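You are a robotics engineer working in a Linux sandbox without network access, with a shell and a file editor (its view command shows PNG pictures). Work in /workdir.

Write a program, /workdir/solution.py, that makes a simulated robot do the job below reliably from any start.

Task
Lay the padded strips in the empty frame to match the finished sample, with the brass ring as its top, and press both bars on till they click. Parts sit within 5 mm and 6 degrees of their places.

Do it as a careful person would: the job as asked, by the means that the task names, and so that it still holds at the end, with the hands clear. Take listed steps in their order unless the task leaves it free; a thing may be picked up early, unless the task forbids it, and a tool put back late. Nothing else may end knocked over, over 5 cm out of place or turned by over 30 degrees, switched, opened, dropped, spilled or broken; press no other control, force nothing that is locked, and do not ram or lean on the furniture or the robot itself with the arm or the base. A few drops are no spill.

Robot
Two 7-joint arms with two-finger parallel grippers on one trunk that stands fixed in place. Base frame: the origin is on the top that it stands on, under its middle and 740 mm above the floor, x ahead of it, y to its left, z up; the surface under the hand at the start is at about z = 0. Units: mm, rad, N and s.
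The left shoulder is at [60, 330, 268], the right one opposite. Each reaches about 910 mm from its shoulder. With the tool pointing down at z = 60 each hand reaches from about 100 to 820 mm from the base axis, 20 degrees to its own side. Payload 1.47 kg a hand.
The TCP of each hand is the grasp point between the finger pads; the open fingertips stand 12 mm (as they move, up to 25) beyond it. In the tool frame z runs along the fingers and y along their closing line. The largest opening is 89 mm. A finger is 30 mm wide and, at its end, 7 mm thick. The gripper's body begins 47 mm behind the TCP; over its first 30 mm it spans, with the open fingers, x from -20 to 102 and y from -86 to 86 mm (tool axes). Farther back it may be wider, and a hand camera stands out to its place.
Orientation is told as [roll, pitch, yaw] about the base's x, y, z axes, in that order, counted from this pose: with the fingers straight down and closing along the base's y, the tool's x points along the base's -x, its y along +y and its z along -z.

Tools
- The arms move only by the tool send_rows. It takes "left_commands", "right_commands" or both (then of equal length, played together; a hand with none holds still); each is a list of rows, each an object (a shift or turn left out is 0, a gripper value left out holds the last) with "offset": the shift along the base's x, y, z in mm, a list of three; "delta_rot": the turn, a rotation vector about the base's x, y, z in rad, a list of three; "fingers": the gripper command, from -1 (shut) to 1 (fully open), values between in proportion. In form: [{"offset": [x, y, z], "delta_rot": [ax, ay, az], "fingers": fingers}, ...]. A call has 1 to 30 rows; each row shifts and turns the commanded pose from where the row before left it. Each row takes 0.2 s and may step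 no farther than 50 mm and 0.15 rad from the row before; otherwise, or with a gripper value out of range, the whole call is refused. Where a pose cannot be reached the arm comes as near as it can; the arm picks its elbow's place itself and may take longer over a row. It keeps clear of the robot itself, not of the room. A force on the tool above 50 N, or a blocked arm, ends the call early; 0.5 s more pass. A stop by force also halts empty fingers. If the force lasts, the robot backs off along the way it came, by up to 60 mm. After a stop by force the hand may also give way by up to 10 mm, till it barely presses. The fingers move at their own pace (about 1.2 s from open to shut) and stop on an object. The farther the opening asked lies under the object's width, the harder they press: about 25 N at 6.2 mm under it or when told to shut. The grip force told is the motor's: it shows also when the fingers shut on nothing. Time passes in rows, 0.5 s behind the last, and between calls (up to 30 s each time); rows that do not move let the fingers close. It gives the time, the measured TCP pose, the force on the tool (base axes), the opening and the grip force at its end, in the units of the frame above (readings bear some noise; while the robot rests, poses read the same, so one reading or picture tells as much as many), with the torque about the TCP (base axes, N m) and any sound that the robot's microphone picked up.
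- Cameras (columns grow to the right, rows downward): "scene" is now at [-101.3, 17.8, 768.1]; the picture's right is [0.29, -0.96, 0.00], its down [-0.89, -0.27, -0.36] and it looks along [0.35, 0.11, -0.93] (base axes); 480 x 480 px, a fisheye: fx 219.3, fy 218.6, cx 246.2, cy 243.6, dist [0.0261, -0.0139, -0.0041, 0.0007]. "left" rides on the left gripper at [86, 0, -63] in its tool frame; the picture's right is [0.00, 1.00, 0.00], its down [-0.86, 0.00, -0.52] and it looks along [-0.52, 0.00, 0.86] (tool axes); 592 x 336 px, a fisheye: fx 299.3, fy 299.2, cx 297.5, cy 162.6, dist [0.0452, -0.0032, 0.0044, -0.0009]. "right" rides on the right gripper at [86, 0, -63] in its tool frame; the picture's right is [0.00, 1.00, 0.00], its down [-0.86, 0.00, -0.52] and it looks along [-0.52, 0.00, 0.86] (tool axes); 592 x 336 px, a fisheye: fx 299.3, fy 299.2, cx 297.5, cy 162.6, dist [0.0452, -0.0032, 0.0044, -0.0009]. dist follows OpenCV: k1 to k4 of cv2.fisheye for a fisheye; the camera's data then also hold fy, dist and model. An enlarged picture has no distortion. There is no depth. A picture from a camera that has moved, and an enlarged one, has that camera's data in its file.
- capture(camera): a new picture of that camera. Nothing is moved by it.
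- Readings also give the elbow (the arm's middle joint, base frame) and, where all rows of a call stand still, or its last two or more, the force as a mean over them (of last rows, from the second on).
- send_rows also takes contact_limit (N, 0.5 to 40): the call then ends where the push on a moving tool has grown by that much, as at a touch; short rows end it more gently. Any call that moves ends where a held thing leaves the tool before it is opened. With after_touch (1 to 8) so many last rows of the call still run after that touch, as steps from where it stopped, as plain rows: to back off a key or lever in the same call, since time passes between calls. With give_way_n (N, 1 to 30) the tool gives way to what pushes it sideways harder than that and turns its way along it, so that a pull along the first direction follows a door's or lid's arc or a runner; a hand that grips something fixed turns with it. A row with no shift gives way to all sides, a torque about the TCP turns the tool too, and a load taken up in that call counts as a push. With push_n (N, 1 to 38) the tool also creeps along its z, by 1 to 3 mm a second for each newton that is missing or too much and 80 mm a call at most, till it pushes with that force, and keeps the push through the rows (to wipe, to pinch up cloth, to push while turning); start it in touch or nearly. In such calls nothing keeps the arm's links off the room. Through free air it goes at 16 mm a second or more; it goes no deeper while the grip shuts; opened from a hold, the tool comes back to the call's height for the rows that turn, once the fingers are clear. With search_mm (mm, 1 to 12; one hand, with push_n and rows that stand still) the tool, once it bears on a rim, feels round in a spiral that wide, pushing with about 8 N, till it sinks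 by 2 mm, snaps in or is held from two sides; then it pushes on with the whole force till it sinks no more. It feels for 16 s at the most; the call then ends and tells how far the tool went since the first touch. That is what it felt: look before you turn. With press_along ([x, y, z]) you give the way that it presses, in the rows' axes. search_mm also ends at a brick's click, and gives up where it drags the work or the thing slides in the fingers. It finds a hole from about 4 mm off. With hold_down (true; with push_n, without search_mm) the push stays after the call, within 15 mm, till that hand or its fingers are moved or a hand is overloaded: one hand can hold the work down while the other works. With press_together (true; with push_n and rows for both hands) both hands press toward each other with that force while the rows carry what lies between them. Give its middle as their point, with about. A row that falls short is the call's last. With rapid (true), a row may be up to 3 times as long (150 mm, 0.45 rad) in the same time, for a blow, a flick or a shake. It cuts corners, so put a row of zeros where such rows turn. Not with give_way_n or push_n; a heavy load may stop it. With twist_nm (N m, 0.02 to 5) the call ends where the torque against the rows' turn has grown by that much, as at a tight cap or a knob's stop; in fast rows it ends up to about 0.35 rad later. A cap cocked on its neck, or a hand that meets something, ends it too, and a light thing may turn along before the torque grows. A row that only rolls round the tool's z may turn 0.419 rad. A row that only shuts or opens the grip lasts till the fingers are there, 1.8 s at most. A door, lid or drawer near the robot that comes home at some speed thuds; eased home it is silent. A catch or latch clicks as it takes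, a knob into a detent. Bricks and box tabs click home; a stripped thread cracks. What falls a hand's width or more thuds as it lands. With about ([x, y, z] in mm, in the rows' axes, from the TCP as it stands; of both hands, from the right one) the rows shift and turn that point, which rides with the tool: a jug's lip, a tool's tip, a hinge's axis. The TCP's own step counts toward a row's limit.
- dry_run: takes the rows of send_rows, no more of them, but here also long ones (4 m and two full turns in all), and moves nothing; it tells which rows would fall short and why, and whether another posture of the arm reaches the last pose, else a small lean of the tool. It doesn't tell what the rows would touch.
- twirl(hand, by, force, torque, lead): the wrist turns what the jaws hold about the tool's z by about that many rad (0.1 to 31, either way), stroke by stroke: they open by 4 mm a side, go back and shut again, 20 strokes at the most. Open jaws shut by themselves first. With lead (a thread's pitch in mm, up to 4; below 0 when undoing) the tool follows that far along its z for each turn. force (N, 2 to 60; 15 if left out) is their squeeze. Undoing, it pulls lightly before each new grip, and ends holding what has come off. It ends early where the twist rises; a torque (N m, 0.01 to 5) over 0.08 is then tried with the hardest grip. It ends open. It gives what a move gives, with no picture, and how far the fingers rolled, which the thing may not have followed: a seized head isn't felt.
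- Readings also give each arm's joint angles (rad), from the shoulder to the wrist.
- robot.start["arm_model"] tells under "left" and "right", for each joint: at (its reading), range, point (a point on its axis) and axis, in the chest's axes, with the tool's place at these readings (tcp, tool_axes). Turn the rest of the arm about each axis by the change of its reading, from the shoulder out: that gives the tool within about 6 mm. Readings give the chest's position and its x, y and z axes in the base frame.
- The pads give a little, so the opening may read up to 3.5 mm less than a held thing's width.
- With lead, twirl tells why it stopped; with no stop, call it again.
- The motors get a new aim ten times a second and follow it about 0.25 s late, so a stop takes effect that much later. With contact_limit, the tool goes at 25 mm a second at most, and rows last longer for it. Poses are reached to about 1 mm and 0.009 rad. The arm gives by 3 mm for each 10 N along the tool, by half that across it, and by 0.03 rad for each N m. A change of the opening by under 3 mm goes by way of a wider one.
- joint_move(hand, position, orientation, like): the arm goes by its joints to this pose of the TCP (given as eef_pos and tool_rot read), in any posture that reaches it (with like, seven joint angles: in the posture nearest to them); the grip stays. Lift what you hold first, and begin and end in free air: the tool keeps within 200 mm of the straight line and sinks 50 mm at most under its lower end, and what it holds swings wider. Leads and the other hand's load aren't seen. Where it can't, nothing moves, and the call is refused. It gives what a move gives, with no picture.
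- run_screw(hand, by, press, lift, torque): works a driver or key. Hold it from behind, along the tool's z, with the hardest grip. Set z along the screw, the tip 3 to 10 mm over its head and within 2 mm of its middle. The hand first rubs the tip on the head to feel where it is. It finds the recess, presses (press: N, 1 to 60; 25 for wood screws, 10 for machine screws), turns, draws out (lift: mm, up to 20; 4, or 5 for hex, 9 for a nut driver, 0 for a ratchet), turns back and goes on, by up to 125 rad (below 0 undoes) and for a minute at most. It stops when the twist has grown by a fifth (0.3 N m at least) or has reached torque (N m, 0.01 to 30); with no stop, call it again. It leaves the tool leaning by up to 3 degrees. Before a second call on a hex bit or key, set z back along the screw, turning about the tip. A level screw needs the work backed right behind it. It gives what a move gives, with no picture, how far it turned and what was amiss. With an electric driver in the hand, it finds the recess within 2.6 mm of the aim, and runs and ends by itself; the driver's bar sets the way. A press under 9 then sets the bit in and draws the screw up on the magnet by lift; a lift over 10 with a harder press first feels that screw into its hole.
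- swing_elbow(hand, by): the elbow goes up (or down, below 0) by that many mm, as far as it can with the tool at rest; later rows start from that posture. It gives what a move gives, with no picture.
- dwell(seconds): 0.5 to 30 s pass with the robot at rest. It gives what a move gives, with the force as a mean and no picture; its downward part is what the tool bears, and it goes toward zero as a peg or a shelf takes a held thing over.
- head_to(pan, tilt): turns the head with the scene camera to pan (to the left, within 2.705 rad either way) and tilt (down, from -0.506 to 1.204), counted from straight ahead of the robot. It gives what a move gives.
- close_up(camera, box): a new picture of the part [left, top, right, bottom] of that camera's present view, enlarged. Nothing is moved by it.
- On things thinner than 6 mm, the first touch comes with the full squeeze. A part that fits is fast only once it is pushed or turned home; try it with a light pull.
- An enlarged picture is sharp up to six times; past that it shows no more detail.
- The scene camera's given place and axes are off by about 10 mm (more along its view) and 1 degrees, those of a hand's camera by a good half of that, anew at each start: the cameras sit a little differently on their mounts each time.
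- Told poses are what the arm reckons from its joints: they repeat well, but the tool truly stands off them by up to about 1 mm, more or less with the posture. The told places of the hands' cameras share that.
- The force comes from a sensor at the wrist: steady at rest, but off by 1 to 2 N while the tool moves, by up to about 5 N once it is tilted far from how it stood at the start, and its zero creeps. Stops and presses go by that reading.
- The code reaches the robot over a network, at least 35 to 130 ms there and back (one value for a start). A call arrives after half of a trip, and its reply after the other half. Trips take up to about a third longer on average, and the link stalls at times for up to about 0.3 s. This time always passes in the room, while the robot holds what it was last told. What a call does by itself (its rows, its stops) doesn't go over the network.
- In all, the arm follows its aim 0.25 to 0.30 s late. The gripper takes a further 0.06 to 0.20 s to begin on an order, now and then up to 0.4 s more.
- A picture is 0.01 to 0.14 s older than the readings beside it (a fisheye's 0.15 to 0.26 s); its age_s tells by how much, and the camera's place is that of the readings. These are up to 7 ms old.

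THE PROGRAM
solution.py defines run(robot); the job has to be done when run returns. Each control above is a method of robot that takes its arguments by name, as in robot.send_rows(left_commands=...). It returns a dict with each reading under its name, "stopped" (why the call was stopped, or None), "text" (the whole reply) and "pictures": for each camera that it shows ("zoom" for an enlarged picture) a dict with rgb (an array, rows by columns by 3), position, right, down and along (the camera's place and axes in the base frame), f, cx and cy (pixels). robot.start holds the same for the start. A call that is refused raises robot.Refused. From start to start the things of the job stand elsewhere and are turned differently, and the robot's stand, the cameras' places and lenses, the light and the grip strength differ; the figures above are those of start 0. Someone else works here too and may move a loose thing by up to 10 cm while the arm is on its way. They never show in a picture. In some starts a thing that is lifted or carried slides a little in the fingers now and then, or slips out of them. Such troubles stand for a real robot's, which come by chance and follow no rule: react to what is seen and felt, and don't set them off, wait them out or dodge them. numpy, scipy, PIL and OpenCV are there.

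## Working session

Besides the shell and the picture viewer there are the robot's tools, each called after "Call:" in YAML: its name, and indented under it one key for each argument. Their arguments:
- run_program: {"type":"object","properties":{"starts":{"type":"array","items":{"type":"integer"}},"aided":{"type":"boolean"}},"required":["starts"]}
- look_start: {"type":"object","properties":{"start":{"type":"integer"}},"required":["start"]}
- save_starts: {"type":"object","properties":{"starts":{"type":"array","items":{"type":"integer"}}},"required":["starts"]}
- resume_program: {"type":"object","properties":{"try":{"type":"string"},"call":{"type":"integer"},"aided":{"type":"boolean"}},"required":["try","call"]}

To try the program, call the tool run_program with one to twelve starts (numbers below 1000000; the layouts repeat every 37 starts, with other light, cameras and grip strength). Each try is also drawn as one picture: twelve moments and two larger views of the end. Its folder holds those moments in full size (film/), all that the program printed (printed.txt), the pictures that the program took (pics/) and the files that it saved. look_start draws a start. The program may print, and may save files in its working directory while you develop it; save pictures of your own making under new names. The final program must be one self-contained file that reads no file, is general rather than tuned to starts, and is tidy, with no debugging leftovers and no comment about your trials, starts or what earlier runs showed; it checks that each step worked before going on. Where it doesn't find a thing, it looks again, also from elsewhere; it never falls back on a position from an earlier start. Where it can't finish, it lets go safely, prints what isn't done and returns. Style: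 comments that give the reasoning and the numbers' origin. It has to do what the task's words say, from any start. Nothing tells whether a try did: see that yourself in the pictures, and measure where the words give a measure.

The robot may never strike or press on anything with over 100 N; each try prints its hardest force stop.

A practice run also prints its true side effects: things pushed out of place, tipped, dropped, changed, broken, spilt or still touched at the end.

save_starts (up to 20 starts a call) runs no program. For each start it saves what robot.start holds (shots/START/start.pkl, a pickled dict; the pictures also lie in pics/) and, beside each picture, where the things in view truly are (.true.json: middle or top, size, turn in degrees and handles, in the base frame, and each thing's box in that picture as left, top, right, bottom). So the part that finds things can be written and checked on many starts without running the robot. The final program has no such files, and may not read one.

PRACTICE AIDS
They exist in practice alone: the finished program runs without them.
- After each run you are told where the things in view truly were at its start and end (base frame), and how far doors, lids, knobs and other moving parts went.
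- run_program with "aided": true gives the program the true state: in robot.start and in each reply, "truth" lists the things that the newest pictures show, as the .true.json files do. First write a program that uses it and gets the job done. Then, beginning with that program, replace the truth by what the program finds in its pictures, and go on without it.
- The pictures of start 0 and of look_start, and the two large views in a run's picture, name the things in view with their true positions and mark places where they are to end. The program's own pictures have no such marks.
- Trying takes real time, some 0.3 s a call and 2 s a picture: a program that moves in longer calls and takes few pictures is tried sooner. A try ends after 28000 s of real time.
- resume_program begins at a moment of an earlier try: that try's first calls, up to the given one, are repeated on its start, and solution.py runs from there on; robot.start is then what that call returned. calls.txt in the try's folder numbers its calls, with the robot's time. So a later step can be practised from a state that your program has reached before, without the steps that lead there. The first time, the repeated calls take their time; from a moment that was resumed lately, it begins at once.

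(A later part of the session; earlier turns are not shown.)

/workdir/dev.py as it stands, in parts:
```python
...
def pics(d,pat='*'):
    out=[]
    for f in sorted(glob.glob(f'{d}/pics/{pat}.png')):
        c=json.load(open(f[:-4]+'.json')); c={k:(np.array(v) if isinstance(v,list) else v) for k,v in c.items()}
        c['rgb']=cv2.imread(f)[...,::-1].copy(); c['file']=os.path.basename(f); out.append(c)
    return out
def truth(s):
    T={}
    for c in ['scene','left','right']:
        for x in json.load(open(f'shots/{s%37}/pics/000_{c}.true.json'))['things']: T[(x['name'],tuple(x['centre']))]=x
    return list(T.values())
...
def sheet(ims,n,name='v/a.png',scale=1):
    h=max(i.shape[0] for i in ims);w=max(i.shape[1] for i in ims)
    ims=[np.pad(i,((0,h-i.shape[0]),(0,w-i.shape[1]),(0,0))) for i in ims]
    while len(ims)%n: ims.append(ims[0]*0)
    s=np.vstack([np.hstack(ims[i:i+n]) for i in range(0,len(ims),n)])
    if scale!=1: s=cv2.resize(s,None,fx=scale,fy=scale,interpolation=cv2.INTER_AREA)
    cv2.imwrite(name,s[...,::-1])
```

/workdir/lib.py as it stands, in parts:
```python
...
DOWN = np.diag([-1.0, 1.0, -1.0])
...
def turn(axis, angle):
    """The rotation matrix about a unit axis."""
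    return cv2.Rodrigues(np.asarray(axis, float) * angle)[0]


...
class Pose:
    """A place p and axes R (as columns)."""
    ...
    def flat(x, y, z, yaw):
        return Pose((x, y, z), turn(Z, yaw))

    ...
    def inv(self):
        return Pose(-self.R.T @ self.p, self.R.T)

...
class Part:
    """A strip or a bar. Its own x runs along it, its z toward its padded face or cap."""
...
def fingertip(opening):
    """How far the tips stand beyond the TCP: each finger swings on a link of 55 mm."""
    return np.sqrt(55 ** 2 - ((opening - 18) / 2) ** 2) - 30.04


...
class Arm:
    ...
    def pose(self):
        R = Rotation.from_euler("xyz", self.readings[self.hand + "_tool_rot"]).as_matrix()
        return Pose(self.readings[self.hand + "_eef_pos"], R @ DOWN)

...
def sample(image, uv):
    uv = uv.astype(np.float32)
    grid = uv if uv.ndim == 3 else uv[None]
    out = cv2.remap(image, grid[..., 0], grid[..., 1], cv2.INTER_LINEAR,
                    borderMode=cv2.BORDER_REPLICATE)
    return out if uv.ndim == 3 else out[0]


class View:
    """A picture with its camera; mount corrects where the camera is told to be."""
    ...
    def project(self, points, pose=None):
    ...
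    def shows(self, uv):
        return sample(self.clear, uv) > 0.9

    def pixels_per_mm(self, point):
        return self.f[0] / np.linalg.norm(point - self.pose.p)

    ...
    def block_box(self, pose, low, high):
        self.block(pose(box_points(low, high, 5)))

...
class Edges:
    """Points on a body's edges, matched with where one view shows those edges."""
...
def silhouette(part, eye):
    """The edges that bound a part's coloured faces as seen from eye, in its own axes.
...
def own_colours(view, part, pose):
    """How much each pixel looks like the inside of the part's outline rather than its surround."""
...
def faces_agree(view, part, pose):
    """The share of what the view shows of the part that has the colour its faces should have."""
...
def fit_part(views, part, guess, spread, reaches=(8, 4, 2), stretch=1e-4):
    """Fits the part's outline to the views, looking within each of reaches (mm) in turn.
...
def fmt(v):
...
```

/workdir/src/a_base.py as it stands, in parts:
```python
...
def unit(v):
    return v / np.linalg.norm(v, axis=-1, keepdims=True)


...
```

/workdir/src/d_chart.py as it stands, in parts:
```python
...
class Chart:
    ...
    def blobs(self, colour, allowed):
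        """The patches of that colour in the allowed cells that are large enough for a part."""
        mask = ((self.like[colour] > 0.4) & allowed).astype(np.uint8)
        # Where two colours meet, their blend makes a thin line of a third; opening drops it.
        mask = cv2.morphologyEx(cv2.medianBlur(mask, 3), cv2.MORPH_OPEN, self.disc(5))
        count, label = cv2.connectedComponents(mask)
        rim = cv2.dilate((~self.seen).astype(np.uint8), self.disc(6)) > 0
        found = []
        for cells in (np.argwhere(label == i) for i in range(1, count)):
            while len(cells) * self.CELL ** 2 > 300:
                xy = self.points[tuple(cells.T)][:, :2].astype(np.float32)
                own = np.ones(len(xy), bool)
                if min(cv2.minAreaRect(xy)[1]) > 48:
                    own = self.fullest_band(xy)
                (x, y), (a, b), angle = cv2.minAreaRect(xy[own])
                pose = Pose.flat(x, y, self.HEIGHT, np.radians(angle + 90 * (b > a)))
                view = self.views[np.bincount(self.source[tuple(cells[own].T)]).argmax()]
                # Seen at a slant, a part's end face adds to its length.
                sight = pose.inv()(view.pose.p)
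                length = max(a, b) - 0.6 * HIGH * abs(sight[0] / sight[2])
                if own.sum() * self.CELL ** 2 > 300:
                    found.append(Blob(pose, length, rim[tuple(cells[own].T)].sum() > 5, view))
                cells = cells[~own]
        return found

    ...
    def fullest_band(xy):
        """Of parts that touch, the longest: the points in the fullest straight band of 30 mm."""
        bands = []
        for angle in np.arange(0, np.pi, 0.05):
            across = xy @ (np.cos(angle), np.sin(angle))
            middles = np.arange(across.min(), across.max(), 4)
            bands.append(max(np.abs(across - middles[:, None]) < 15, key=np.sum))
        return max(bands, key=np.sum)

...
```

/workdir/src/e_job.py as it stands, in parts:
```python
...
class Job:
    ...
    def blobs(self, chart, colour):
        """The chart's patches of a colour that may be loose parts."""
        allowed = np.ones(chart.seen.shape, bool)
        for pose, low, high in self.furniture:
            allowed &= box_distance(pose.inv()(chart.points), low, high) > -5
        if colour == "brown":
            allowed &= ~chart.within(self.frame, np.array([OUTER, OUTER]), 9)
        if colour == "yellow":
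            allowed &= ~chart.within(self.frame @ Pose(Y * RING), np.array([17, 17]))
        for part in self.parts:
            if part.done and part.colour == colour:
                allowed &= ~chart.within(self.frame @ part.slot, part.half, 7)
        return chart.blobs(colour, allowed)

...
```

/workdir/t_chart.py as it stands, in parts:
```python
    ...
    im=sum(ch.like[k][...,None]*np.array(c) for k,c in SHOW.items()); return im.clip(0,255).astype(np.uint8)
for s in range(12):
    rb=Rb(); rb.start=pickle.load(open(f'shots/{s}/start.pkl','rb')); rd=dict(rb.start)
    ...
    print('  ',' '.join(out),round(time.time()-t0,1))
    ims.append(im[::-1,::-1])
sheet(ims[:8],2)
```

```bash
            view.block((arm.pose @ grasp.held)(box_points(-part.half - 2, part.half + 2, 5)))
            if self.check_frame(arm, view):
                note("frame", self.frame)
                return max(self.slot_tools(part, grasp.held), key=lambda t: t.R[:, 1] @ way[1].R[:, 1])
        raise Trouble(f"the frame can't be found or reached with {part}")

    def lay_strip(self, grasp, part):
        arm = grasp.arm
        home = self.over_frame(grasp, part)
        reach = fingertip(grasp.width) + arm.tip_error
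        tips = home([(x, s * (grasp.width / 2 + 3.5), reach) for x in (-15, 15) for s in (1, -1)])
        over_strips = any(box_distance((self.frame @ p.slot).inv()(tips), -p.half, p.half).min() < 2
                          for p in self.parts if p.done)
        # The tips must stay just over the strips that lie there, and the strip over the felt.
        rise = max(1.2, (TOP + 1.0 - tips[:, 2].min()) * over_strips)
        away = self.frame.R @ self.lay @ (-1, 1, 0)
        axis = self.frame.R @ part.slot.R[:, 0]
        along = axis * (axis @ away)
        across = away - along
        against_rail = (self.frame.R @ part.slot.p) @ across > INNER - WIDE
        note("lay", home, rise=rise, tight=against_rail)
        start = home.shifted(ASIDE * away)
        arm.move(start.shifted(Z * 60), start.shifted(Z * (HIGH + 10)))
        end = home.shifted(Z * rise - OVERRUN * away)
        if against_rail:
            # The gap is hardly wider than the strip. The rail is lower than the strips, so this
            # one is first slid against them over it; then its leading end is dipped, to meet
            # the end rail while the other end still clears the one opposite.
            self.lower(arm, part, start.shifted(Z * max(rise, RAIL - FLOOR + 2.5)))
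            level = home.shifted(ASIDE * along - OVERRUN * across + Z * max(rise, RAIL - FLOOR + 2.5))
            arm.move(level, step=2)
            arm.settle(level)
            note("level", arm.pose, want=level.p, force=arm.force)
            middle = Pose((self.frame @ part.slot).p)
            dip = Pose(R=turn(np.cross(along, Z), 4.0 / part.half[0]))
            end = (middle @ dip @ middle.inv() @ home).shifted(
                Z * max(rise + 0.7, RAIL - FLOOR - 0.5) - OVERRUN * away)
            self.lower(arm, part, end.shifted((ASIDE + OVERRUN) * along), arm.aim.p - arm.pose.p)
        else:
            self.lower(arm, part, start.shifted(Z * rise))
        arm.move(end, step=2)
        arm.settle(end)
        note("end", arm.pose, want=end.p, force=arm.force, turn=rotvec(end.R @ arm.pose.R.T))
        arm.grip(grasp.width + 7)
        arm.load, part.pose = np.zeros((0, 4)), self.frame @ part.slot
        # A touch on its top tells whether it lies on the felt, and presses it down if need be.
        touch = Pose(part.pose.p * (1, 1, 0) + Z * (TOP + fingertip(0) + arm.tip_error), self.overlooks(home)[0].R)
        arm.move(arm.aim.shifted(Z * (touch.p[2] + 16 - arm.aim.p[2])), lifted(touch, 16))
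        arm.grip(0)
        arm.feel(lifted(touch, -4), 3.0)
        proud = arm.pose.p[2] - touch.p[2]
        note("touch", proud=proud, force=arm.force)
        arm.move(lifted(touch, 55), opening=32)
        if abs(proud) > 2:
            raise Trouble(f"{part} stands {proud:.1f} mm proud")
        part.done = True

    def lower(self, arm, part, pose, lag=np.zeros(3)):
        if not arm.feel(pose.shifted(lag * (1, 1, 0)), 3.0) and arm.pose.p[2] > pose.p[2] + 1.5:
            high = arm.pose.p[2] - pose.p[2]
            arm.move(arm.aim.shifted(Z * 50))
            raise Trouble(f"{part} met something {high:.1f} mm too high")

    def put_in(self, part):
        """Brings one part to its place, turning it over or handing it on as needed."""
        grasp = None
        for attempt in range(10):
            try:
                grasp = grasp or self.take(part)
                if not grasp.direct:
                    self.set_down(grasp, part)
                elif part.is_bar:
                    self.fit_bar(grasp, part)
                else:
                    self.lay_strip(grasp, part)
                grasp = None
            except Trouble as why:
                print(f"{part}: {why}")
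                raise
            if part.done:
                return

    def prepare(self):
        for arm in self.arms:
            arm.joint_move(PARKED)
        self.read_the_sample()
        self.survey()
        if not self.spot_frame(self.chart):
            raise Trouble("the frame can't be found")
        for arm in sorted(self.arms, key=lambda a: -np.linalg.norm(a.shoulder - self.frame.p)):
            self.calibrate(arm)
            note("calibrated", arm.hand, self.frame, mount=arm.mount * (1, 1, 1, 100, 100, 100), tip=arm.tip_error)
        # The frame, now known well, shows how far the scene camera's told place is off.
        self.survey()
        seen = self.chart.find_frame()
        if seen and np.linalg.norm(self.frame.p - seen[0].p) < 40:
            off = self.frame.p - seen[0].p
            self.scene_mount[:3] = off @ self.chart.views[0].told.R
            self.sample = self.sample.shifted(off)
        self.resurvey()
E
cat > src/z_debug.py <<'E'

import time, pickle, os
T0 = time.time()
JOB = None
def fmt(v):
    if isinstance(v, Pose):
        R = v.R @ DOWN if v.R[2, 2] < -0.3 else v.R
        return "<%s|%s>" % (" ".join("%.1f" % x for x in v.p), " ".join("%.3f" % x for x in Rotation.from_matrix(R).as_euler("xyz")))
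    if isinstance(v, np.ndarray): return "[%s]" % " ".join("%.4g" % round(x, 3 if np.abs(v).max() < 0.2 else 1) for x in v.ravel())
    if isinstance(v, (float, np.floating)): return "%.2f" % v
    return str(v)
def note(*a, **k):
    print("%4.0f" % (JOB.readings["time"] if JOB else 0), "#%d" % CALLS[0], *map(fmt, a), *("%s=%s" % (n, fmt(v)) for n, v in k.items()), flush=True)
CALLS = [0]
class Spy:
    def __init__(s, robot): s._r = robot; s.start = robot.start; s.Refused = robot.Refused
    def __getattr__(s, name):
        f = getattr(s._r, name)
        def g(**k):
            CALLS[0] += 1
            r = f(**k)
            extra = [l for l in r['text'].split('\n') if not (l.startswith(('left_', 'right_', 'chest', 'head', 'time')) or 'joints allow' in l)]
            if name in ('send_rows', 'joint_move') and extra: note('   ', name, [e[:150] for e in extra])
            return r
        return g
def save(job, name):
    r = job.robot; job.robot = None
    for a in job.arms: a.robot = None
    ch = job.chart; v = ch.views; ch.views = []; like = ch.like; ch.like = {'wood': like['wood']}
    pts = ch.points; ch.points = pts.astype(np.float32)
    def plain(o):
        if isinstance(o, Pose): return ('Pose', o.p, o.R)
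        if isinstance(o, (list, tuple)): return type(o)(plain(x) for x in o)
        return o
    st = dict(frame=plain(job.frame), sample=plain(job.sample), lay=job.lay, furniture=plain(job.furniture), scene_mount=job.scene_mount,
              parts=[(p.colour, p.size, plain(p.slot), plain(p.pose), p.done) for p in job.parts],
              arms=[(a.mount, a.tip_error, plain(a.aim)) for a in job.arms], call=CALLS[0],
              start={k: v for k, v in r.start.items() if k != 'pictures'}, wood=(like['wood'] * 255).astype(np.uint8), seen=ch.seen)
    pickle.dump(st, open(name + '.pkl', 'wb'))
    ch.views = v; ch.like = like; ch.points = pts
    job.robot = r
    for a in job.arms: a.robot = r
def load(robot, path):
    st = pickle.load(open(path, 'rb'))
    def rich(o):
        if isinstance(o, tuple) and len(o) == 3 and isinstance(o[0], str): return Pose(o[1], o[2])
        if isinstance(o, (list, tuple)): return type(o)(rich(x) for x in o)
        return o
    now = robot.start; robot.start = {**st['start'], **{k: v for k, v in now.items() if k != 'arm_model'}}
    job = Job(robot); job.frame = rich(st['frame']); job.sample = rich(st['sample']); job.lay = st['lay']; job.furniture[:] = rich(st['furniture']); job.scene_mount = st['scene_mount']
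    for c, size, slot, pose, done in st['parts']:
        p = Part(c, BAR if c == 'brown' else size, rich(slot)); p.pose = rich(pose); p.done = done; job.parts.append(p)
        if p.is_bar: p.slot = Pose((0, np.sign(p.slot.p[1]) * PEG_ACROSS, RAIL + BAR[2] / 2))
    for a, (m, t, aim) in zip(job.arms, st['arms']): a.mount, a.tip_error, a.aim = m, t, rich(aim)
    ch = Chart.__new__(Chart); xs, ys = np.arange(-40, 820, 2.5), np.arange(-1020, 1020, 2.5)
    ch.points = np.stack([*np.meshgrid(xs, ys, indexing='ij'), np.full((len(xs), len(ys)), 16.)], -1); ch.like = {'wood': st['wood'] / np.float32(255)}; ch.seen = st['seen']; ch.views = []
    job.chart = ch; CALLS[0] = st['call']
    return job
E
cat > build.sh <<'E'
#!/bin/sh
cat src/[a-y]_*.py src/z_debug.py > lib.py
cat lib.py "$1" > solution.py
E
cat > r1.py <<'E'

def run(robot):
    global JOB
    job = JOB = Job(Spy(robot))
    job.prepare()
    for p in job.parts: note(p, p.pose)
    note('furn', *[b[1:] for b in job.furniture[:3]], job.sample)
    save(job, 'prep')
    for k, p in enumerate(job.parts[:4]):
        job.put_in(p)
        save(job, 'p%02d' % k); note('saved', k)
E
./build.sh r1.py; python3 t_chart.py | cut -c1-170
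```

```text
  frame [0. 5.] 0.017 True walls -0.017 737 -701 701 0.8
   re:31 or:93,116 pi:55c,141 ye:29,54 gr:49,68 te:136c,187 bl:135,159 cr:78,92c wh:152 br:22,49c,220,223,229,242 0.9
  frame [12. -5.] 0.0 True walls 0.0 742 -705 652 0.7
   re:25 or:93,112 pi:111,123 ye:31,51 gr:51,66 te:112,172 bl:143 cr:71,91 wh:140,157 br:54,225,226 0.9
  frame [-24.  10.] 0.0 True walls 0.0 692 -662 775 0.7
   re:29c or:24,107 pi:109,132 ye:31,49 gr:45,73 te:103c,190 bl:127 cr:17,24,86 wh:33,145,167 br:22,27,27,29,33,209,214,224,228 0.8
  frame [-8. -0.] 0.029 True walls 0.0 718 -720 625 0.7
   re: or:91,108 pi:125 ye:30,49 gr:47,74 te:170 bl:128,152 cr:62,91 wh:144,151c br:217,228c 0.9
  frame [-6.  7.] -0.006 True walls 0.0 732 -713 667 0.7
   re:37 or:97,108 pi:19c,129 ye:52 gr:49,77 te:93c,165 bl:123,154 cr:69 wh:119,164 br:44c,44,150c,180,228c,229 0.8
  frame [16. -9.] 0.028 True walls 0.0 765 -726 661 0.7
   re:25c or:116 pi:114,132 ye:26c,54 gr:48,64c te:176 bl:129,157 cr:71,92,116 wh:142,159 br:28,229,230 0.8
  frame [-2.  8.] 0.0 True walls 0.0 740 -698 672 0.7
   re:30 or:90 pi:106,135 ye:29,52c gr:47,79 te:191 bl:134,142 cr:73,90 wh:151,170 br:20,211,216,228,230 0.8
  frame [-1.  6.] -0.035 True walls 0.0 720 -651 666 0.7
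   re:30 or:85 pi:111 ye:29,50 gr:56,63 te:170,179 bl:39c,131 cr:39,89 wh:138,164 br:53,202,206,213,217 0.9
  frame [6. 1.] -0.017 True walls 0.0 748 -722 673 0.7
   re:24 or:93,109 pi:34c,49c,116 ye:29,54 gr:69 te:167,189c bl:128,158 cr:74,87 wh:148,167 br:221c,234 0.8
  frame [ 6. 12.] 0.029 True walls 0.0 740 -680 695 0.7
   re:27 or:91,114 pi:81c,119 ye:32 gr:48,72 te:173,195 bl:134 cr:68,89 wh:150,175 br:214,235 0.9
  frame [ 2. -4.] 0.01 True walls 0.0 735 -712 656 0.7
   re:27 or:91,115 pi:107,132 ye:29 gr:45,64 te:176c,190 bl:132,146 cr:81 wh:150,170 br:197,207,225,230 0.9
  frame [-18.  12.] 0.0 True walls 0.0 720 -690 695 0.7
   re:26 or:92,106 pi:138 ye:32,51 gr:49,66 te:79c,175 bl:132,142 cr:74,96 wh:142,165 br:227,234 0.8
```

```bash
cd /workdir; sed -i "s/    ims.append(im\[::-1,::-1\])/    print('     ',[(b.pose.p[:2].round().tolist(),round(b.pose.yaw,1),round(b.length)) for b in B if b.length>150]); ims.append(im[::-1,::-1])/; s/range(12)/(0,2,7,10)/" t_chart.py; python3 t_chart.py | cut -c1-250 | sed 's/np.float64//g'
```

```text
  frame [0. 5.] 0.017 True walls -0.017 737 -701 701 0.8
   re:31 or:93,116 pi:55c,141 ye:29,54 gr:49,68 te:136c,187 bl:135,159 cr:78,92c wh:152 br:22,49c,220,223,229,242 1.0
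      [([506.0, 538.0], (1.5), 242), ([582.0, -39.0], (1.5), 229), ([560.0, -36.0], (1.5), 224), ([600.0, -43.0], (1.5), 221)]
  frame [-24.  10.] 0.0 True walls 0.0 692 -662 775 0.8
   re:29c or:24,107 pi:109,132 ye:31,49 gr:45,73 te:103c,190 bl:127 cr:17,24,86 wh:33,145,167 br:22,27,27,29,33,209,214,224,228 1.0
      [([445.0, -443.0], (1.5), 224), ([466.0, -445.0], (1.5), 214), ([427.0, -442.0], (1.5), 209), ([466.0, 122.0], (1.6), 228)]
  frame [-1.  6.] -0.035 True walls 0.0 720 -651 666 0.8
   re:30 or:85 pi:111 ye:29,50 gr:56,63 te:170,179 bl:39c,131 cr:39,89 wh:138,164 br:53,202,206,213,217 0.9
      [([477.0, -631.0], (0.8), 217), ([461.0, -614.0], (0.8), 206), ([491.0, -648.0], (0.8), 203), ([555.0, 67.0], (2.7), 214)]
  frame [ 2. -4.] 0.01 True walls 0.0 735 -712 656 0.7
   re:27 or:91,115 pi:107,132 ye:29 gr:45,64 te:176c,190 bl:132,146 cr:81 wh:150,170 br:197,207,225,230 0.9
      [([475.0, -587.0], (1.4), 226), ([496.0, -593.0], (1.4), 208), ([460.0, -572.0], (1.4), 197), ([502.0, 116.0], (1.6), 231)]
```

```bash
cd /workdir; python3 - <<'E'
s=open('/workdir/src/d_chart.py').read()
s=s.replace("[1]) > 48:","[1]) > 65:").replace("straight band of 30 mm","straight band of 40 mm").replace("middles[:, None]) < 15","middles[:, None]) < 20")
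open('/workdir/src/d_chart.py','w').write(s)
s=open('/workdir/src/e_job.py').read()
s=s.replace("low, high) > -5\n","low, high) > 5\n")
open('/workdir/src/e_job.py','w').write(s)
E
./build.sh r1.py; python3 -c "import solution"
```

```text
(no output)
```

Call:
run_program:
  starts: [0]

```text
start 0: the program crashed; ended at 129 s after 103 calls; force stops 0; side effects: patch strip14 is still touched; picture: runs/012_start0/film.png
truly, at the start (base frame, mm): patchwork frame middle [355.0, 225.0, 11.0], turned -91.0 degrees; long padded strip middle [592.0, 559.0, 9.0], turned -131.0 degrees; short padded strip middle [260.0, 447.0, 17.0], turned 169.0 degrees; short padded strip middle [293.0, 633.0, 17.0], turned -11.0 degrees; short padded strip middle [165.0, 275.0, 9.0], turned 121.0 degrees; long padded strip middle [167.0, 506.0, 9.0], turned -94.0 degrees; short padded strip middle [195.0, 377.0, 12.0], turned -145.0 degrees; short padded strip middle [380.0, 433.0, 17.0], turned 99.0 degrees; long padded strip middle [298.0, 553.0, 17.0], turned -39.0 degrees; short padded strip middle [437.0, 552.0, 17.0], turned -90.0 degrees; padded square middle [437.0, 428.0, 17.0], turned -90.0 degrees; short padded strip middle [149.0, -28.0, 13.0], turned -5.0 degrees; long padded strip middle [68.0, 164.0, 9.0], turned 141.0 degrees; long padded strip middle [293.0, -8.0, 17.0], turned -90.0 degrees; short padded strip middle [422.0, -57.0, 17.0], turned -13.0 degrees; long padded strip middle [397.0, -161.0, 17.0], turned -4.0 degrees
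truly, at the end (base frame, mm): patchwork frame middle [355.0, 225.0, 11.0], turned -91.0 degrees; long padded strip middle [592.0, 559.0, 9.0], turned -131.0 degrees; short padded strip middle [260.0, 447.0, 17.0], turned 169.0 degrees; short padded strip middle [293.0, 633.0, 17.0], turned -11.0 degrees; short padded strip middle [165.0, 275.0, 9.0], turned 121.0 degrees; long padded strip middle [340.0, 235.0, 82.0], turned 90.0 degrees; short padded strip middle [195.0, 377.0, 12.0], turned -145.0 degrees; short padded strip middle [380.0, 433.0, 17.0], turned 99.0 degrees; long padded strip middle [298.0, 553.0, 17.0], turned -39.0 degrees; short padded strip middle [437.0, 552.0, 17.0], turned -90.0 degrees; padded square middle [437.0, 428.0, 17.0], turned -90.0 degrees; short padded strip middle [149.0, -28.0, 13.0], turned -5.0 degrees; long padded strip middle [68.0, 164.0, 9.0], turned 141.0 degrees; long padded strip middle [293.0, -8.0, 17.0], turned -90.0 degrees; short padded strip middle [422.0, -57.0, 17.0], turned -13.0 degrees; long padded strip middle [397.0, -161.0, 17.0], turned -4.0 degrees
 <425.5 61.8 13.0|0.000 0.000 0.412>
  70 #61 the blue piece of 132 mm <390.1 445.4 13.0|0.000 0.000 1.713>
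  70 #61 the blue piece of 152 mm <293.8 -10.0 13.0|0.000 0.000 1.571>
  70 #61 the teal piece of 172 mm <166.4 -32.3 13.0|0.000 0.000 3.060>
  70 #61 the teal piece of 192 mm <603.6 567.6 13.0|0.000 0.000 0.844>
  70 #61 a bar <578.3 -42.6 13.0|0.000 0.000 1.513>
  70 #61 a bar <505.1 533.7 13.0|0.000 0.000 1.551>
  70 #61 furn ((np.float64(734.8712420671217), -3000.0, -1000.0), (3000.0, 3000.0, 3000.0)) ((-3000.0, -3000.0, -1000.0), (3000.0, np.float64(-480.5392124930313), 3000.0)) ((250, np.float64(922.5555366172168), -1000.0), (3000.0, 3000.0, 3000.0)) <607.8 246.0 137.9|1.069 0.011 -1.592>
  94 #79 fit the white piece of 172 mm <168.1 506.0 11.1|0.012 -0.035 -1.635> score=0.55
  99 #82 grip <170.3 550.1 36.8|0.013 -0.035 -1.637> want=[170.6 550 37] width=19.60 direct=False
 100 #83 set down <590.0 660.0 12.2|0.950 0.000 -1.963> <586.1 708.4 28.0|0.951 0.001 -1.965> way=1
 105 #86     send_rows ["stopped in row 7 (left hand): the force on the tool changed by as much as was asked; the commanded pose now lies on the row's line, as far along as th"]
 107 #86 down <586.5 708.3 30.9|0.948 0.002 -1.962> want=[586.1 708.4 28] force=[-0.9 0.5 0.6]
 117 #95 fit the white piece of 172 mm <600.7 656.4 10.6|0.113 -0.011 1.235> score=0.76
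 123 #98 grip <617.6 695.7 39.9|-0.113 0.012 -1.906> want=[617.9 695.8 39.8] width=19.20 direct=True
 129 #103 in hand <-43.0 0.0 29.0|0.000 0.001 -3.141> <-42.0 0.4 30.4|0.000 0.034 3.141> score=0.02
the white piece of 172 mm: the white piece of 172 mm doesn't sit in the fingers as it was taken
Traceback (most recent call last):
  File "solution.py", line 1687, in run
    job.put_in(p)
    ~~~~~~~~~~^^^
  File "solution.py", line 1594, in put_in
    self.lay_strip(grasp, part)
    ~~~~~~~~~~~~~~^^^^^^^^^^^^^
  File "solution.py", line 1528, in lay_strip
    home = self.over_frame(grasp, part)
  File "solution.py", line 1519, in over_frame
    self.in_hand(grasp, part, view)
    ~~~~~~~~~~~~^^^^^^^^^^^^^^^^^^^
  File "solution.py", line 1433, in in_hand
    raise Trouble(f"{part} doesn't sit in the fingers as it was taken")
<run_path>.Trouble: the white piece of 172 mm doesn't sit in the fingers as it was taken
```

```bash
cd /workdir; wc -l src/*; head -8 runs/012_start0/printed.txt | cut -c1-220; python3 -c "
from dev import *
P=[p for p in pics('runs/012_start0') if int(p['file'][:3])>61]
print([p['file'] for p in P])
sheet([p['rgb'] for p in P],3,scale=0.8)
"
```

```text
  153 src/a_base.py
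  307 src/b_arm.py
  255 src/c_see.py
  263 src/d_chart.py
  641 src/e_job.py
   58 src/z_debug.py
 1677 total
  33 #29     send_rows ["stopped in row 4 (right hand): the force on the tool changed by as much as was asked; the commanded pose now lies on the row's line, as far along as t"]
  36 #30 calibrated right <340.8 225.0 0.0|0.000 0.000 -1.584> mount=[6 5.6 -8.3 -0.7 -0 -0.5] tip=0.18
  63 #52     send_rows ["stopped in row 4 (left hand): the force on the tool changed by as much as was asked; the commanded pose now lies on the row's line, as far along as th"]
  66 #53 calibrated left <341.0 225.1 0.0|0.000 0.000 -1.582> mount=[-1 4.1 9.2 0.3 0 -0.4] tip=0.48
  70 #61 the white piece of 172 mm None
  70 #61 the white piece of 152 mm <450.0 571.2 13.0|0.000 0.000 1.571>
  70 #61 the pink piece of 132 mm <399.9 -166.8 13.0|0.000 0.000 3.051>
  70 #61 the pink piece of 112 mm <327.7 646.6 13.0|0.000 0.000 3.031>
['067_zoom.png', '068_zoom.png', '069_zoom.png', '070_zoom.png', '071_zoom.png', '072_zoom.png', '073_zoom.png', '074_zoom.png', '075_zoom.png', '082_left.png', '085_left.png', '089_left.png', '094_left.png', '110_left.png', '114_left.png', '123_left.png']
```

View /workdir/v/a.png

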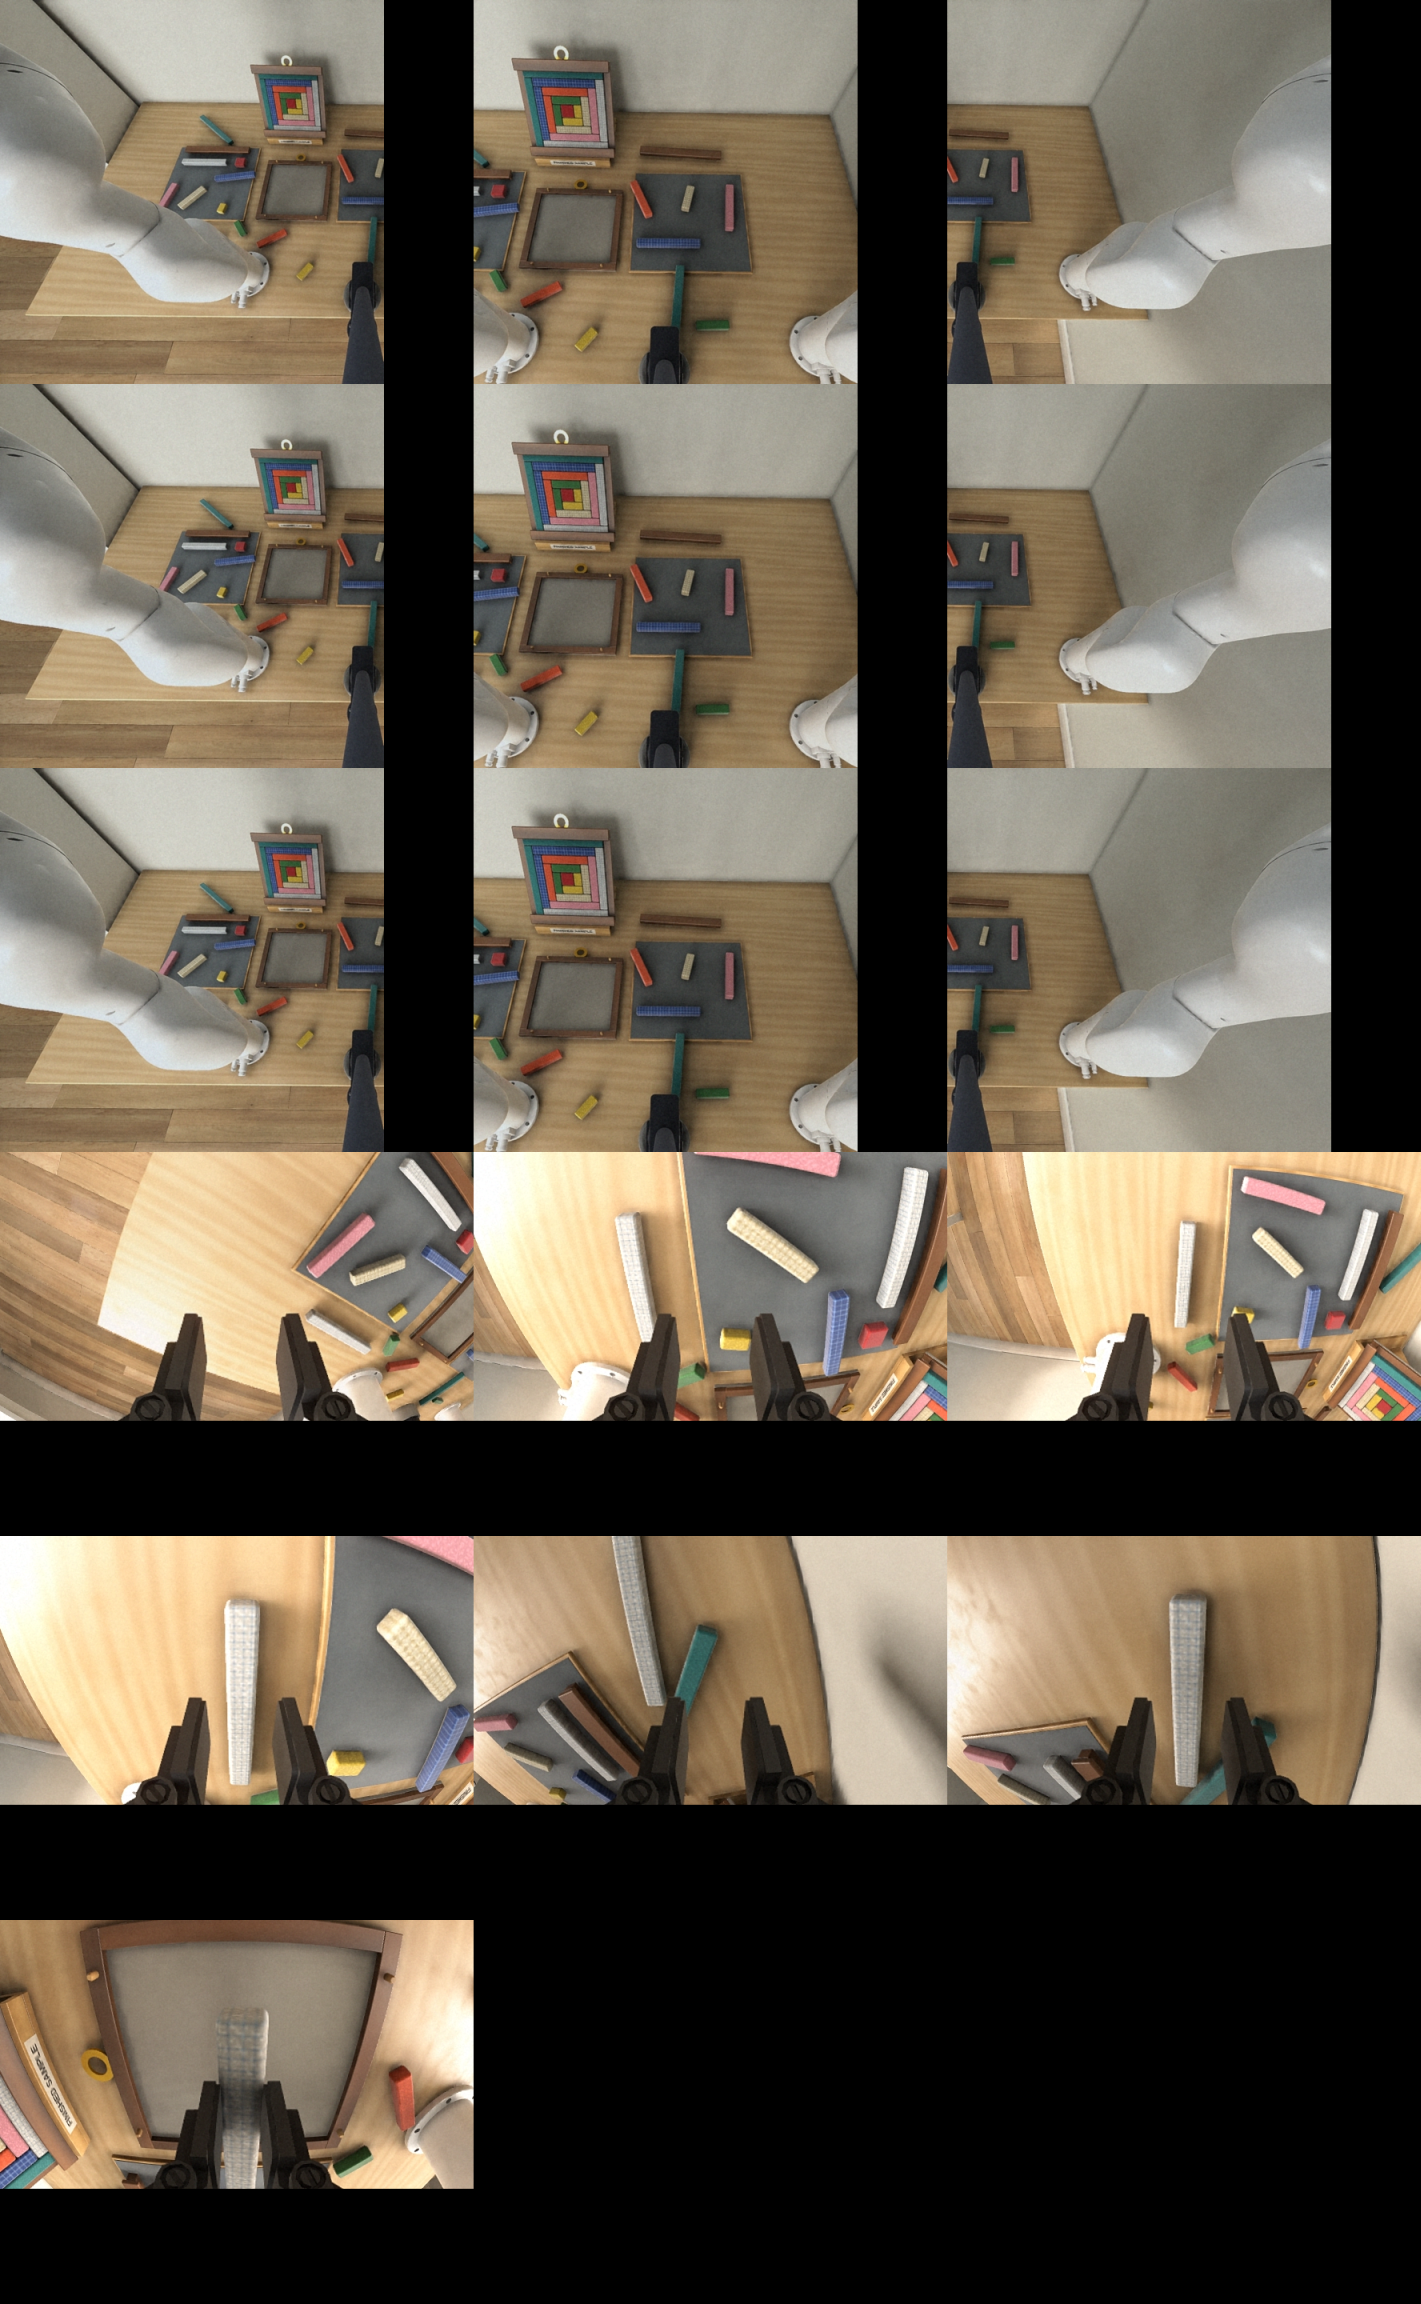

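```bash
cd /workdir; sed -n '88,100p' runs/012_start0/calls.txt | cut -c1-150; cat > off.py <<'E'
from lib import *
from dev import *
import lib
CAM=Pose((86,0,-63),np.array([[0,1,0],[-0.857,0,-0.515],[-0.515,0,0.857]]).T)
def hv(run,n,w,st=None):
    st=st or pickle.load(open(f'{run}/prep.pkl','rb'))
    p=pics(run,'%03d_*'%n)[0]; h=0 if 'left' in p['file'] else 1
    v=View(p,st['arms'][h][0]); tool=v.told@CAM.inv(); y,tip=w/2,fingertip(w)
    for s, (x, thick, back) in itertools.product((1, -1), ((16, 9, -1), (16, 19, 16),(18, 30, 36), (20, 45, 52))):
        v.block_box(tool, (-x, s * (y - 0.5), -45), (x, s * (y + thick), tip - back))
    v.tool=tool
    return v
def draw(v,part,pose,like=False,size=400):
    P,A,I,O=silhouette(part,pose.inv()(v.pose.p)); L=own_colours(v,part,pose)
    m=Edges(v,L,pose,P,A,I,max(2,1.5*v.pixels_per_mm(pose.p)))
    im=v.rgb.astype(np.uint8) if not like else np.dstack([L*255]*3).astype(np.uint8)
    uv=v.project(pose(O)); lo=np.maximum(uv.min(0)-20,0).astype(int); hi=np.minimum(uv.max(0)+20,im.shape[1::-1]).astype(int)
    if (hi-lo).min()<5: return np.zeros((10,10,3),np.uint8)
    k=size/(hi-lo).max(); im=cv2.resize(im[lo[1]:hi[1],lo[0]:hi[0]],None,fx=k,fy=k,interpolation=cv2.INTER_CUBIC)
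    f=lambda u:tuple(((u-lo+0.5)*k).astype(int).tolist())
    for u in v.project(pose(P)): cv2.circle(im,f(u),1,(255,0,0),-1)
    for u in m.found: cv2.circle(im,f(u),1,(0,255,0),-1)
    return im
E
cat > t1.py <<'E'
from off import *
R='runs/012_start0'
part=Part('white',(172,20,18),None)
true=Pose.flat(167.5,506,9,np.radians(-94))
ims=[]
for ns,w in (((85,94),32),((89,94),32)):
    V=[hv(R,n,w) for n in ns]
    f=fit_part(V,part,true,(6,4,5,.15,.12,.1),(5,3,1.5)); print(fmt(f.pose),f.score,[round(faces_agree(v,part,f.pose),2) for v in V])
    ims+=[draw(v,part,f.pose,l) for v in V for l in (0,1)]
v=hv(R,123,19.2); g=v.tool@Pose((-43,0,29),turn(Z,np.pi)@DOWN)
f=fit_part([v],part,g,(5, 0.5, 2.5, 0.002, 0.08, 0.005), (5, 2.5, 1)); print(fmt(v.tool.inv()@f.pose),f.score,faces_agree(v,part,f.pose))
ims=ims[:4]+ims[4:6]+[draw(v,part,f.pose,l) for l in (0,1)]
sheet(ims,8)
for n in (82,85,89,94,110,114,123):
    v=hv(R,n,32); l=np.log(v.rgb+6); print(n,(np.stack([l[...,0]-l[...,1],l[...,2]-l[...,1],l[...,1]],-1)-v.colour).reshape(-1,3).mean(0).round(2),(v.rgb[...,0]>250).mean().round(2))
E
python3 t1.py
```

```text
88 109.0 s send_rows
89 111.2 s send_rows
90 113.5 s joint_move
91 114.6 s dwell
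92 114.6 s capture
93 116.2 s send_rows
94 117.3 s dwell
95 117.3 s capture
96 118.6 s send_rows
97 121.2 s send_rows
98 122.6 s send_rows
99 124.0 s send_rows
100 126.4 s joint_move
<167.6 505.3 9.9|-0.061 0.009 -1.638> 0.39415683326306983 [np.float64(0.63), np.float64(0.26)]
<167.7 505.2 9.1|-0.014 0.003 -1.638> 0.41660767296797574 [np.float64(0.77), np.float64(0.22)]
<-41.3 0.9 30.7|-0.000 0.019 3.139> 0.016178377266553842 0.05211302743319335
82 [ 0.21 -0.3   5.16] 0.03
85 [ 0.18 -0.3   5.32] 0.28
89 [ 0.22 -0.32  5.16] 0.26
94 [ 0.16 -0.29  5.39] 0.35
110 [ 0.21 -0.35  4.84] 0.0
114 [ 0.21 -0.34  4.87] 0.01
123 [ 0.2  -0.3   5.06] 0.06
```

View /workdir/v/a.png

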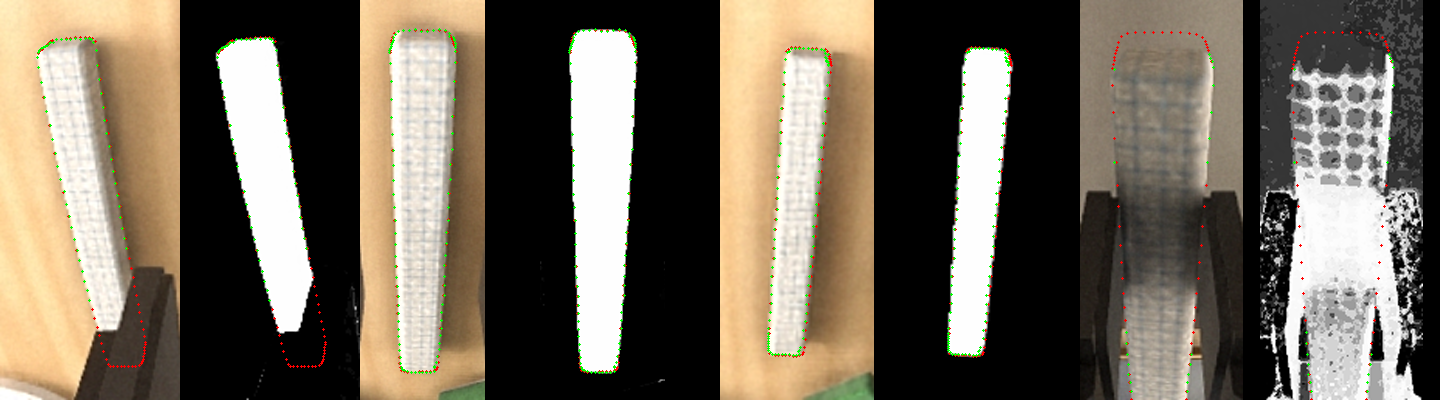

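```bash
cd /workdir; cat > t2.py <<'E'
from off import *
def tex(v,pose,half,axis,side):
    a,b=[i for i in range(3) if i!=axis]
    g=np.zeros((int(2*half[a]-8),int(2*half[b]-8),3)); g[...,axis]=side*half[axis]
    g[...,a]=(np.arange(g.shape[0])-g.shape[0]/2+.5)[:,None]; g[...,b]=np.arange(g.shape[1])-g.shape[1]/2+.5
    uv=v.project(pose(g)); c=sample(v.colour,uv); ok=v.shows(uv)
    l=c[...,2]; hp=cv2.GaussianBlur(l,(0,0),0.7)-cv2.GaussianBlur(l,(1,0) if 0 else (0,0),2.5)
    pr=l.mean(1); pr=(gaussian_filter(pr,0.7)-gaussian_filter(pr,2.5))[ok.all(1)]
    return np.median(c[ok],0).round(2),round(float(np.median(np.abs(hp[ok]))),4),round(float(np.median(np.abs(pr))),4),round(v.pixels_per_mm(pose.p),1)
R='runs/012_start0'
part=Part('white',(172,20,18),None)
true=Pose.flat(167.6,505.2,9,-1.638)
for n in (85,89,94): print(n,tex(hv(R,n,32),true,part.half,2,1))
t2=Pose.flat(600.7,656.4,10,1.235)
for n in (110,114): print(n,tex(hv(R,n,32),t2,part.half,2,1))
print('felt',tex(hv(R,123,20),Pose.flat(290,225,-3,1.57),np.array([50,10,9]),2,1))
print('wood',tex(hv(R,94,20),Pose.flat(130,505,-9,1.57),np.array([50,10,9]),2,1),tex(hv(R,94,20),Pose.flat(130,505,-9,0),np.array([20,10,9]),2,1))
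pk=Part('pink',(132,20,18),None); t=[t for t in truth(4) if t['tilt']==90][0]; print(t)
ims=[]
for p in pics('runs/005_start4')[3:]:
    v=View(p)
    best=max((fit_part([v],pk,Pose(t['centre'],turn(Z,np.radians(t['yaw']))@turn(X,a)),(8,8,8,.02,.02,.1),(10,6,3,2)) for a in(np.pi/2,-np.pi/2)),key=lambda f:f.score)
    e=best.pose.inv()(v.pose.p)
    if best.score>0.2:
        print(p['file'],fmt(best.pose),round(best.score,2),unit(e).round(2),tex(v,best.pose,pk.half,2,np.sign(e[2])),tex(v,best.pose,pk.half,1,np.sign(e[1]))); ims.append(draw(v,pk,best.pose))
sheet(ims,4)
E
python3 t2.py 2>&1 | sed 's/np.float64//g; s/, dtype=float32//g; s/array//g'
```

```text
85 (([-0.16,  0.26,  0.18]), 0.0097, 0.0053, (1.2))
89 (([-0.19,  0.28,  0.31]), 0.0077, 0.0043, (0.9))
94 (([-0.13,  0.24,  0.04]), 0.0122, 0.0077, (1.6))
110 (([-0.19,  0.3 ,  0.27]), 0.0144, 0.0105, (1.4))
114 (([-0.18,  0.29,  0.21]), 0.0144, 0.0077, (1.7))
felt (([-0.12,  0.15, -0.12]), 0.0032, 0.001, (1.4))
wood (([ 0.03, -0.03, -0.05]), 0.0079, 0.001, (1.5)) (([ 0.04, -0.02, -0.09]), 0.1139, 0.0557, (1.5))
{'name': 'long padded strip', 'centre': [540.0, -42.0, 10.0], 'size': [132.0, 20.0, 18.0], 'yaw': 102.0, 'tilt': 90, 'foot_top_z': [0.0, 20.0], 'box': [188, 121, 294, 159]}
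002_right.png <541.2 -39.6 9.7|1.635 -0.003 1.772> 0.87 [ 0.09  0.85 -0.52] (([-0.13,  0.21, -0.27]), 0.0133, 0.0052, (1.3)) (([ 0.22,  0.38, -0.05]), 0.0082, 0.0034, (1.3))
003_zoom.png <540.9 -40.3 9.7|1.620 -0.011 1.776> 0.88 [ 0.1   0.86 -0.5 ] (([-0.11,  0.19, -0.24]), 0.0234, 0.0039, (2.2)) (([ 0.19,  0.34, -0.06]), 0.0093, 0.0039, (2.2))
005_right.png <542.4 -40.9 11.6|1.556 -0.014 1.785> 0.86 [ 0.17  0.61 -0.77] (([-0.13,  0.21, -0.35]), 0.0213, 0.0025, (1.5)) (([ 0.17,  0.35, -0.03]), 0.0074, 0.0029, (1.5))
006_zoom.png <542.1 -41.0 11.2|1.551 -0.012 1.783> 0.83 [ 0.17  0.62 -0.77] (([-0.1 ,  0.17, -0.3 ]), 0.0238, 0.0016, (2.6)) (([ 0.13,  0.31, -0.02]), 0.0076, 0.0027, (2.6))
011_right.png <542.3 -36.9 2.4|1.598 -0.035 1.803> 0.75 [-0.32  0.8  -0.5 ] (([-0.11,  0.21, -0.25]), 0.0133, 0.0067, (1.2)) (([ 0.21,  0.37, -0.05]), 0.007, 0.0029, (1.2))
012_zoom.png <538.4 -41.8 11.8|1.601 0.027 1.763> 0.79 [-0.39  0.78 -0.49] (([-0.11,  0.19, -0.22]), 0.0213, 0.0026, (2.6)) (([ 0.17,  0.34, -0.03]), 0.0091, 0.0034, (2.6))
019_right.png <538.3 -44.3 9.7|1.619 0.030 1.802> 0.62 [0.02 0.78 0.62] (([ 0.24,  0.26, -0.78]), 0.015, 0.0061, (1.8)) (([ 0.2 ,  0.35, -0.08]), 0.0158, 0.0041, (1.8))
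020_zoom.png <538.3 -45.7 10.1|1.754 0.009 1.778> 0.41 [0.06 0.86 0.51] (([ 0.26,  0.23, -0.76]), 0.0133, 0.0055, (3.2)) (([ 0.19,  0.31, -0.13]), 0.0365, 0.0051, (3.2))
```

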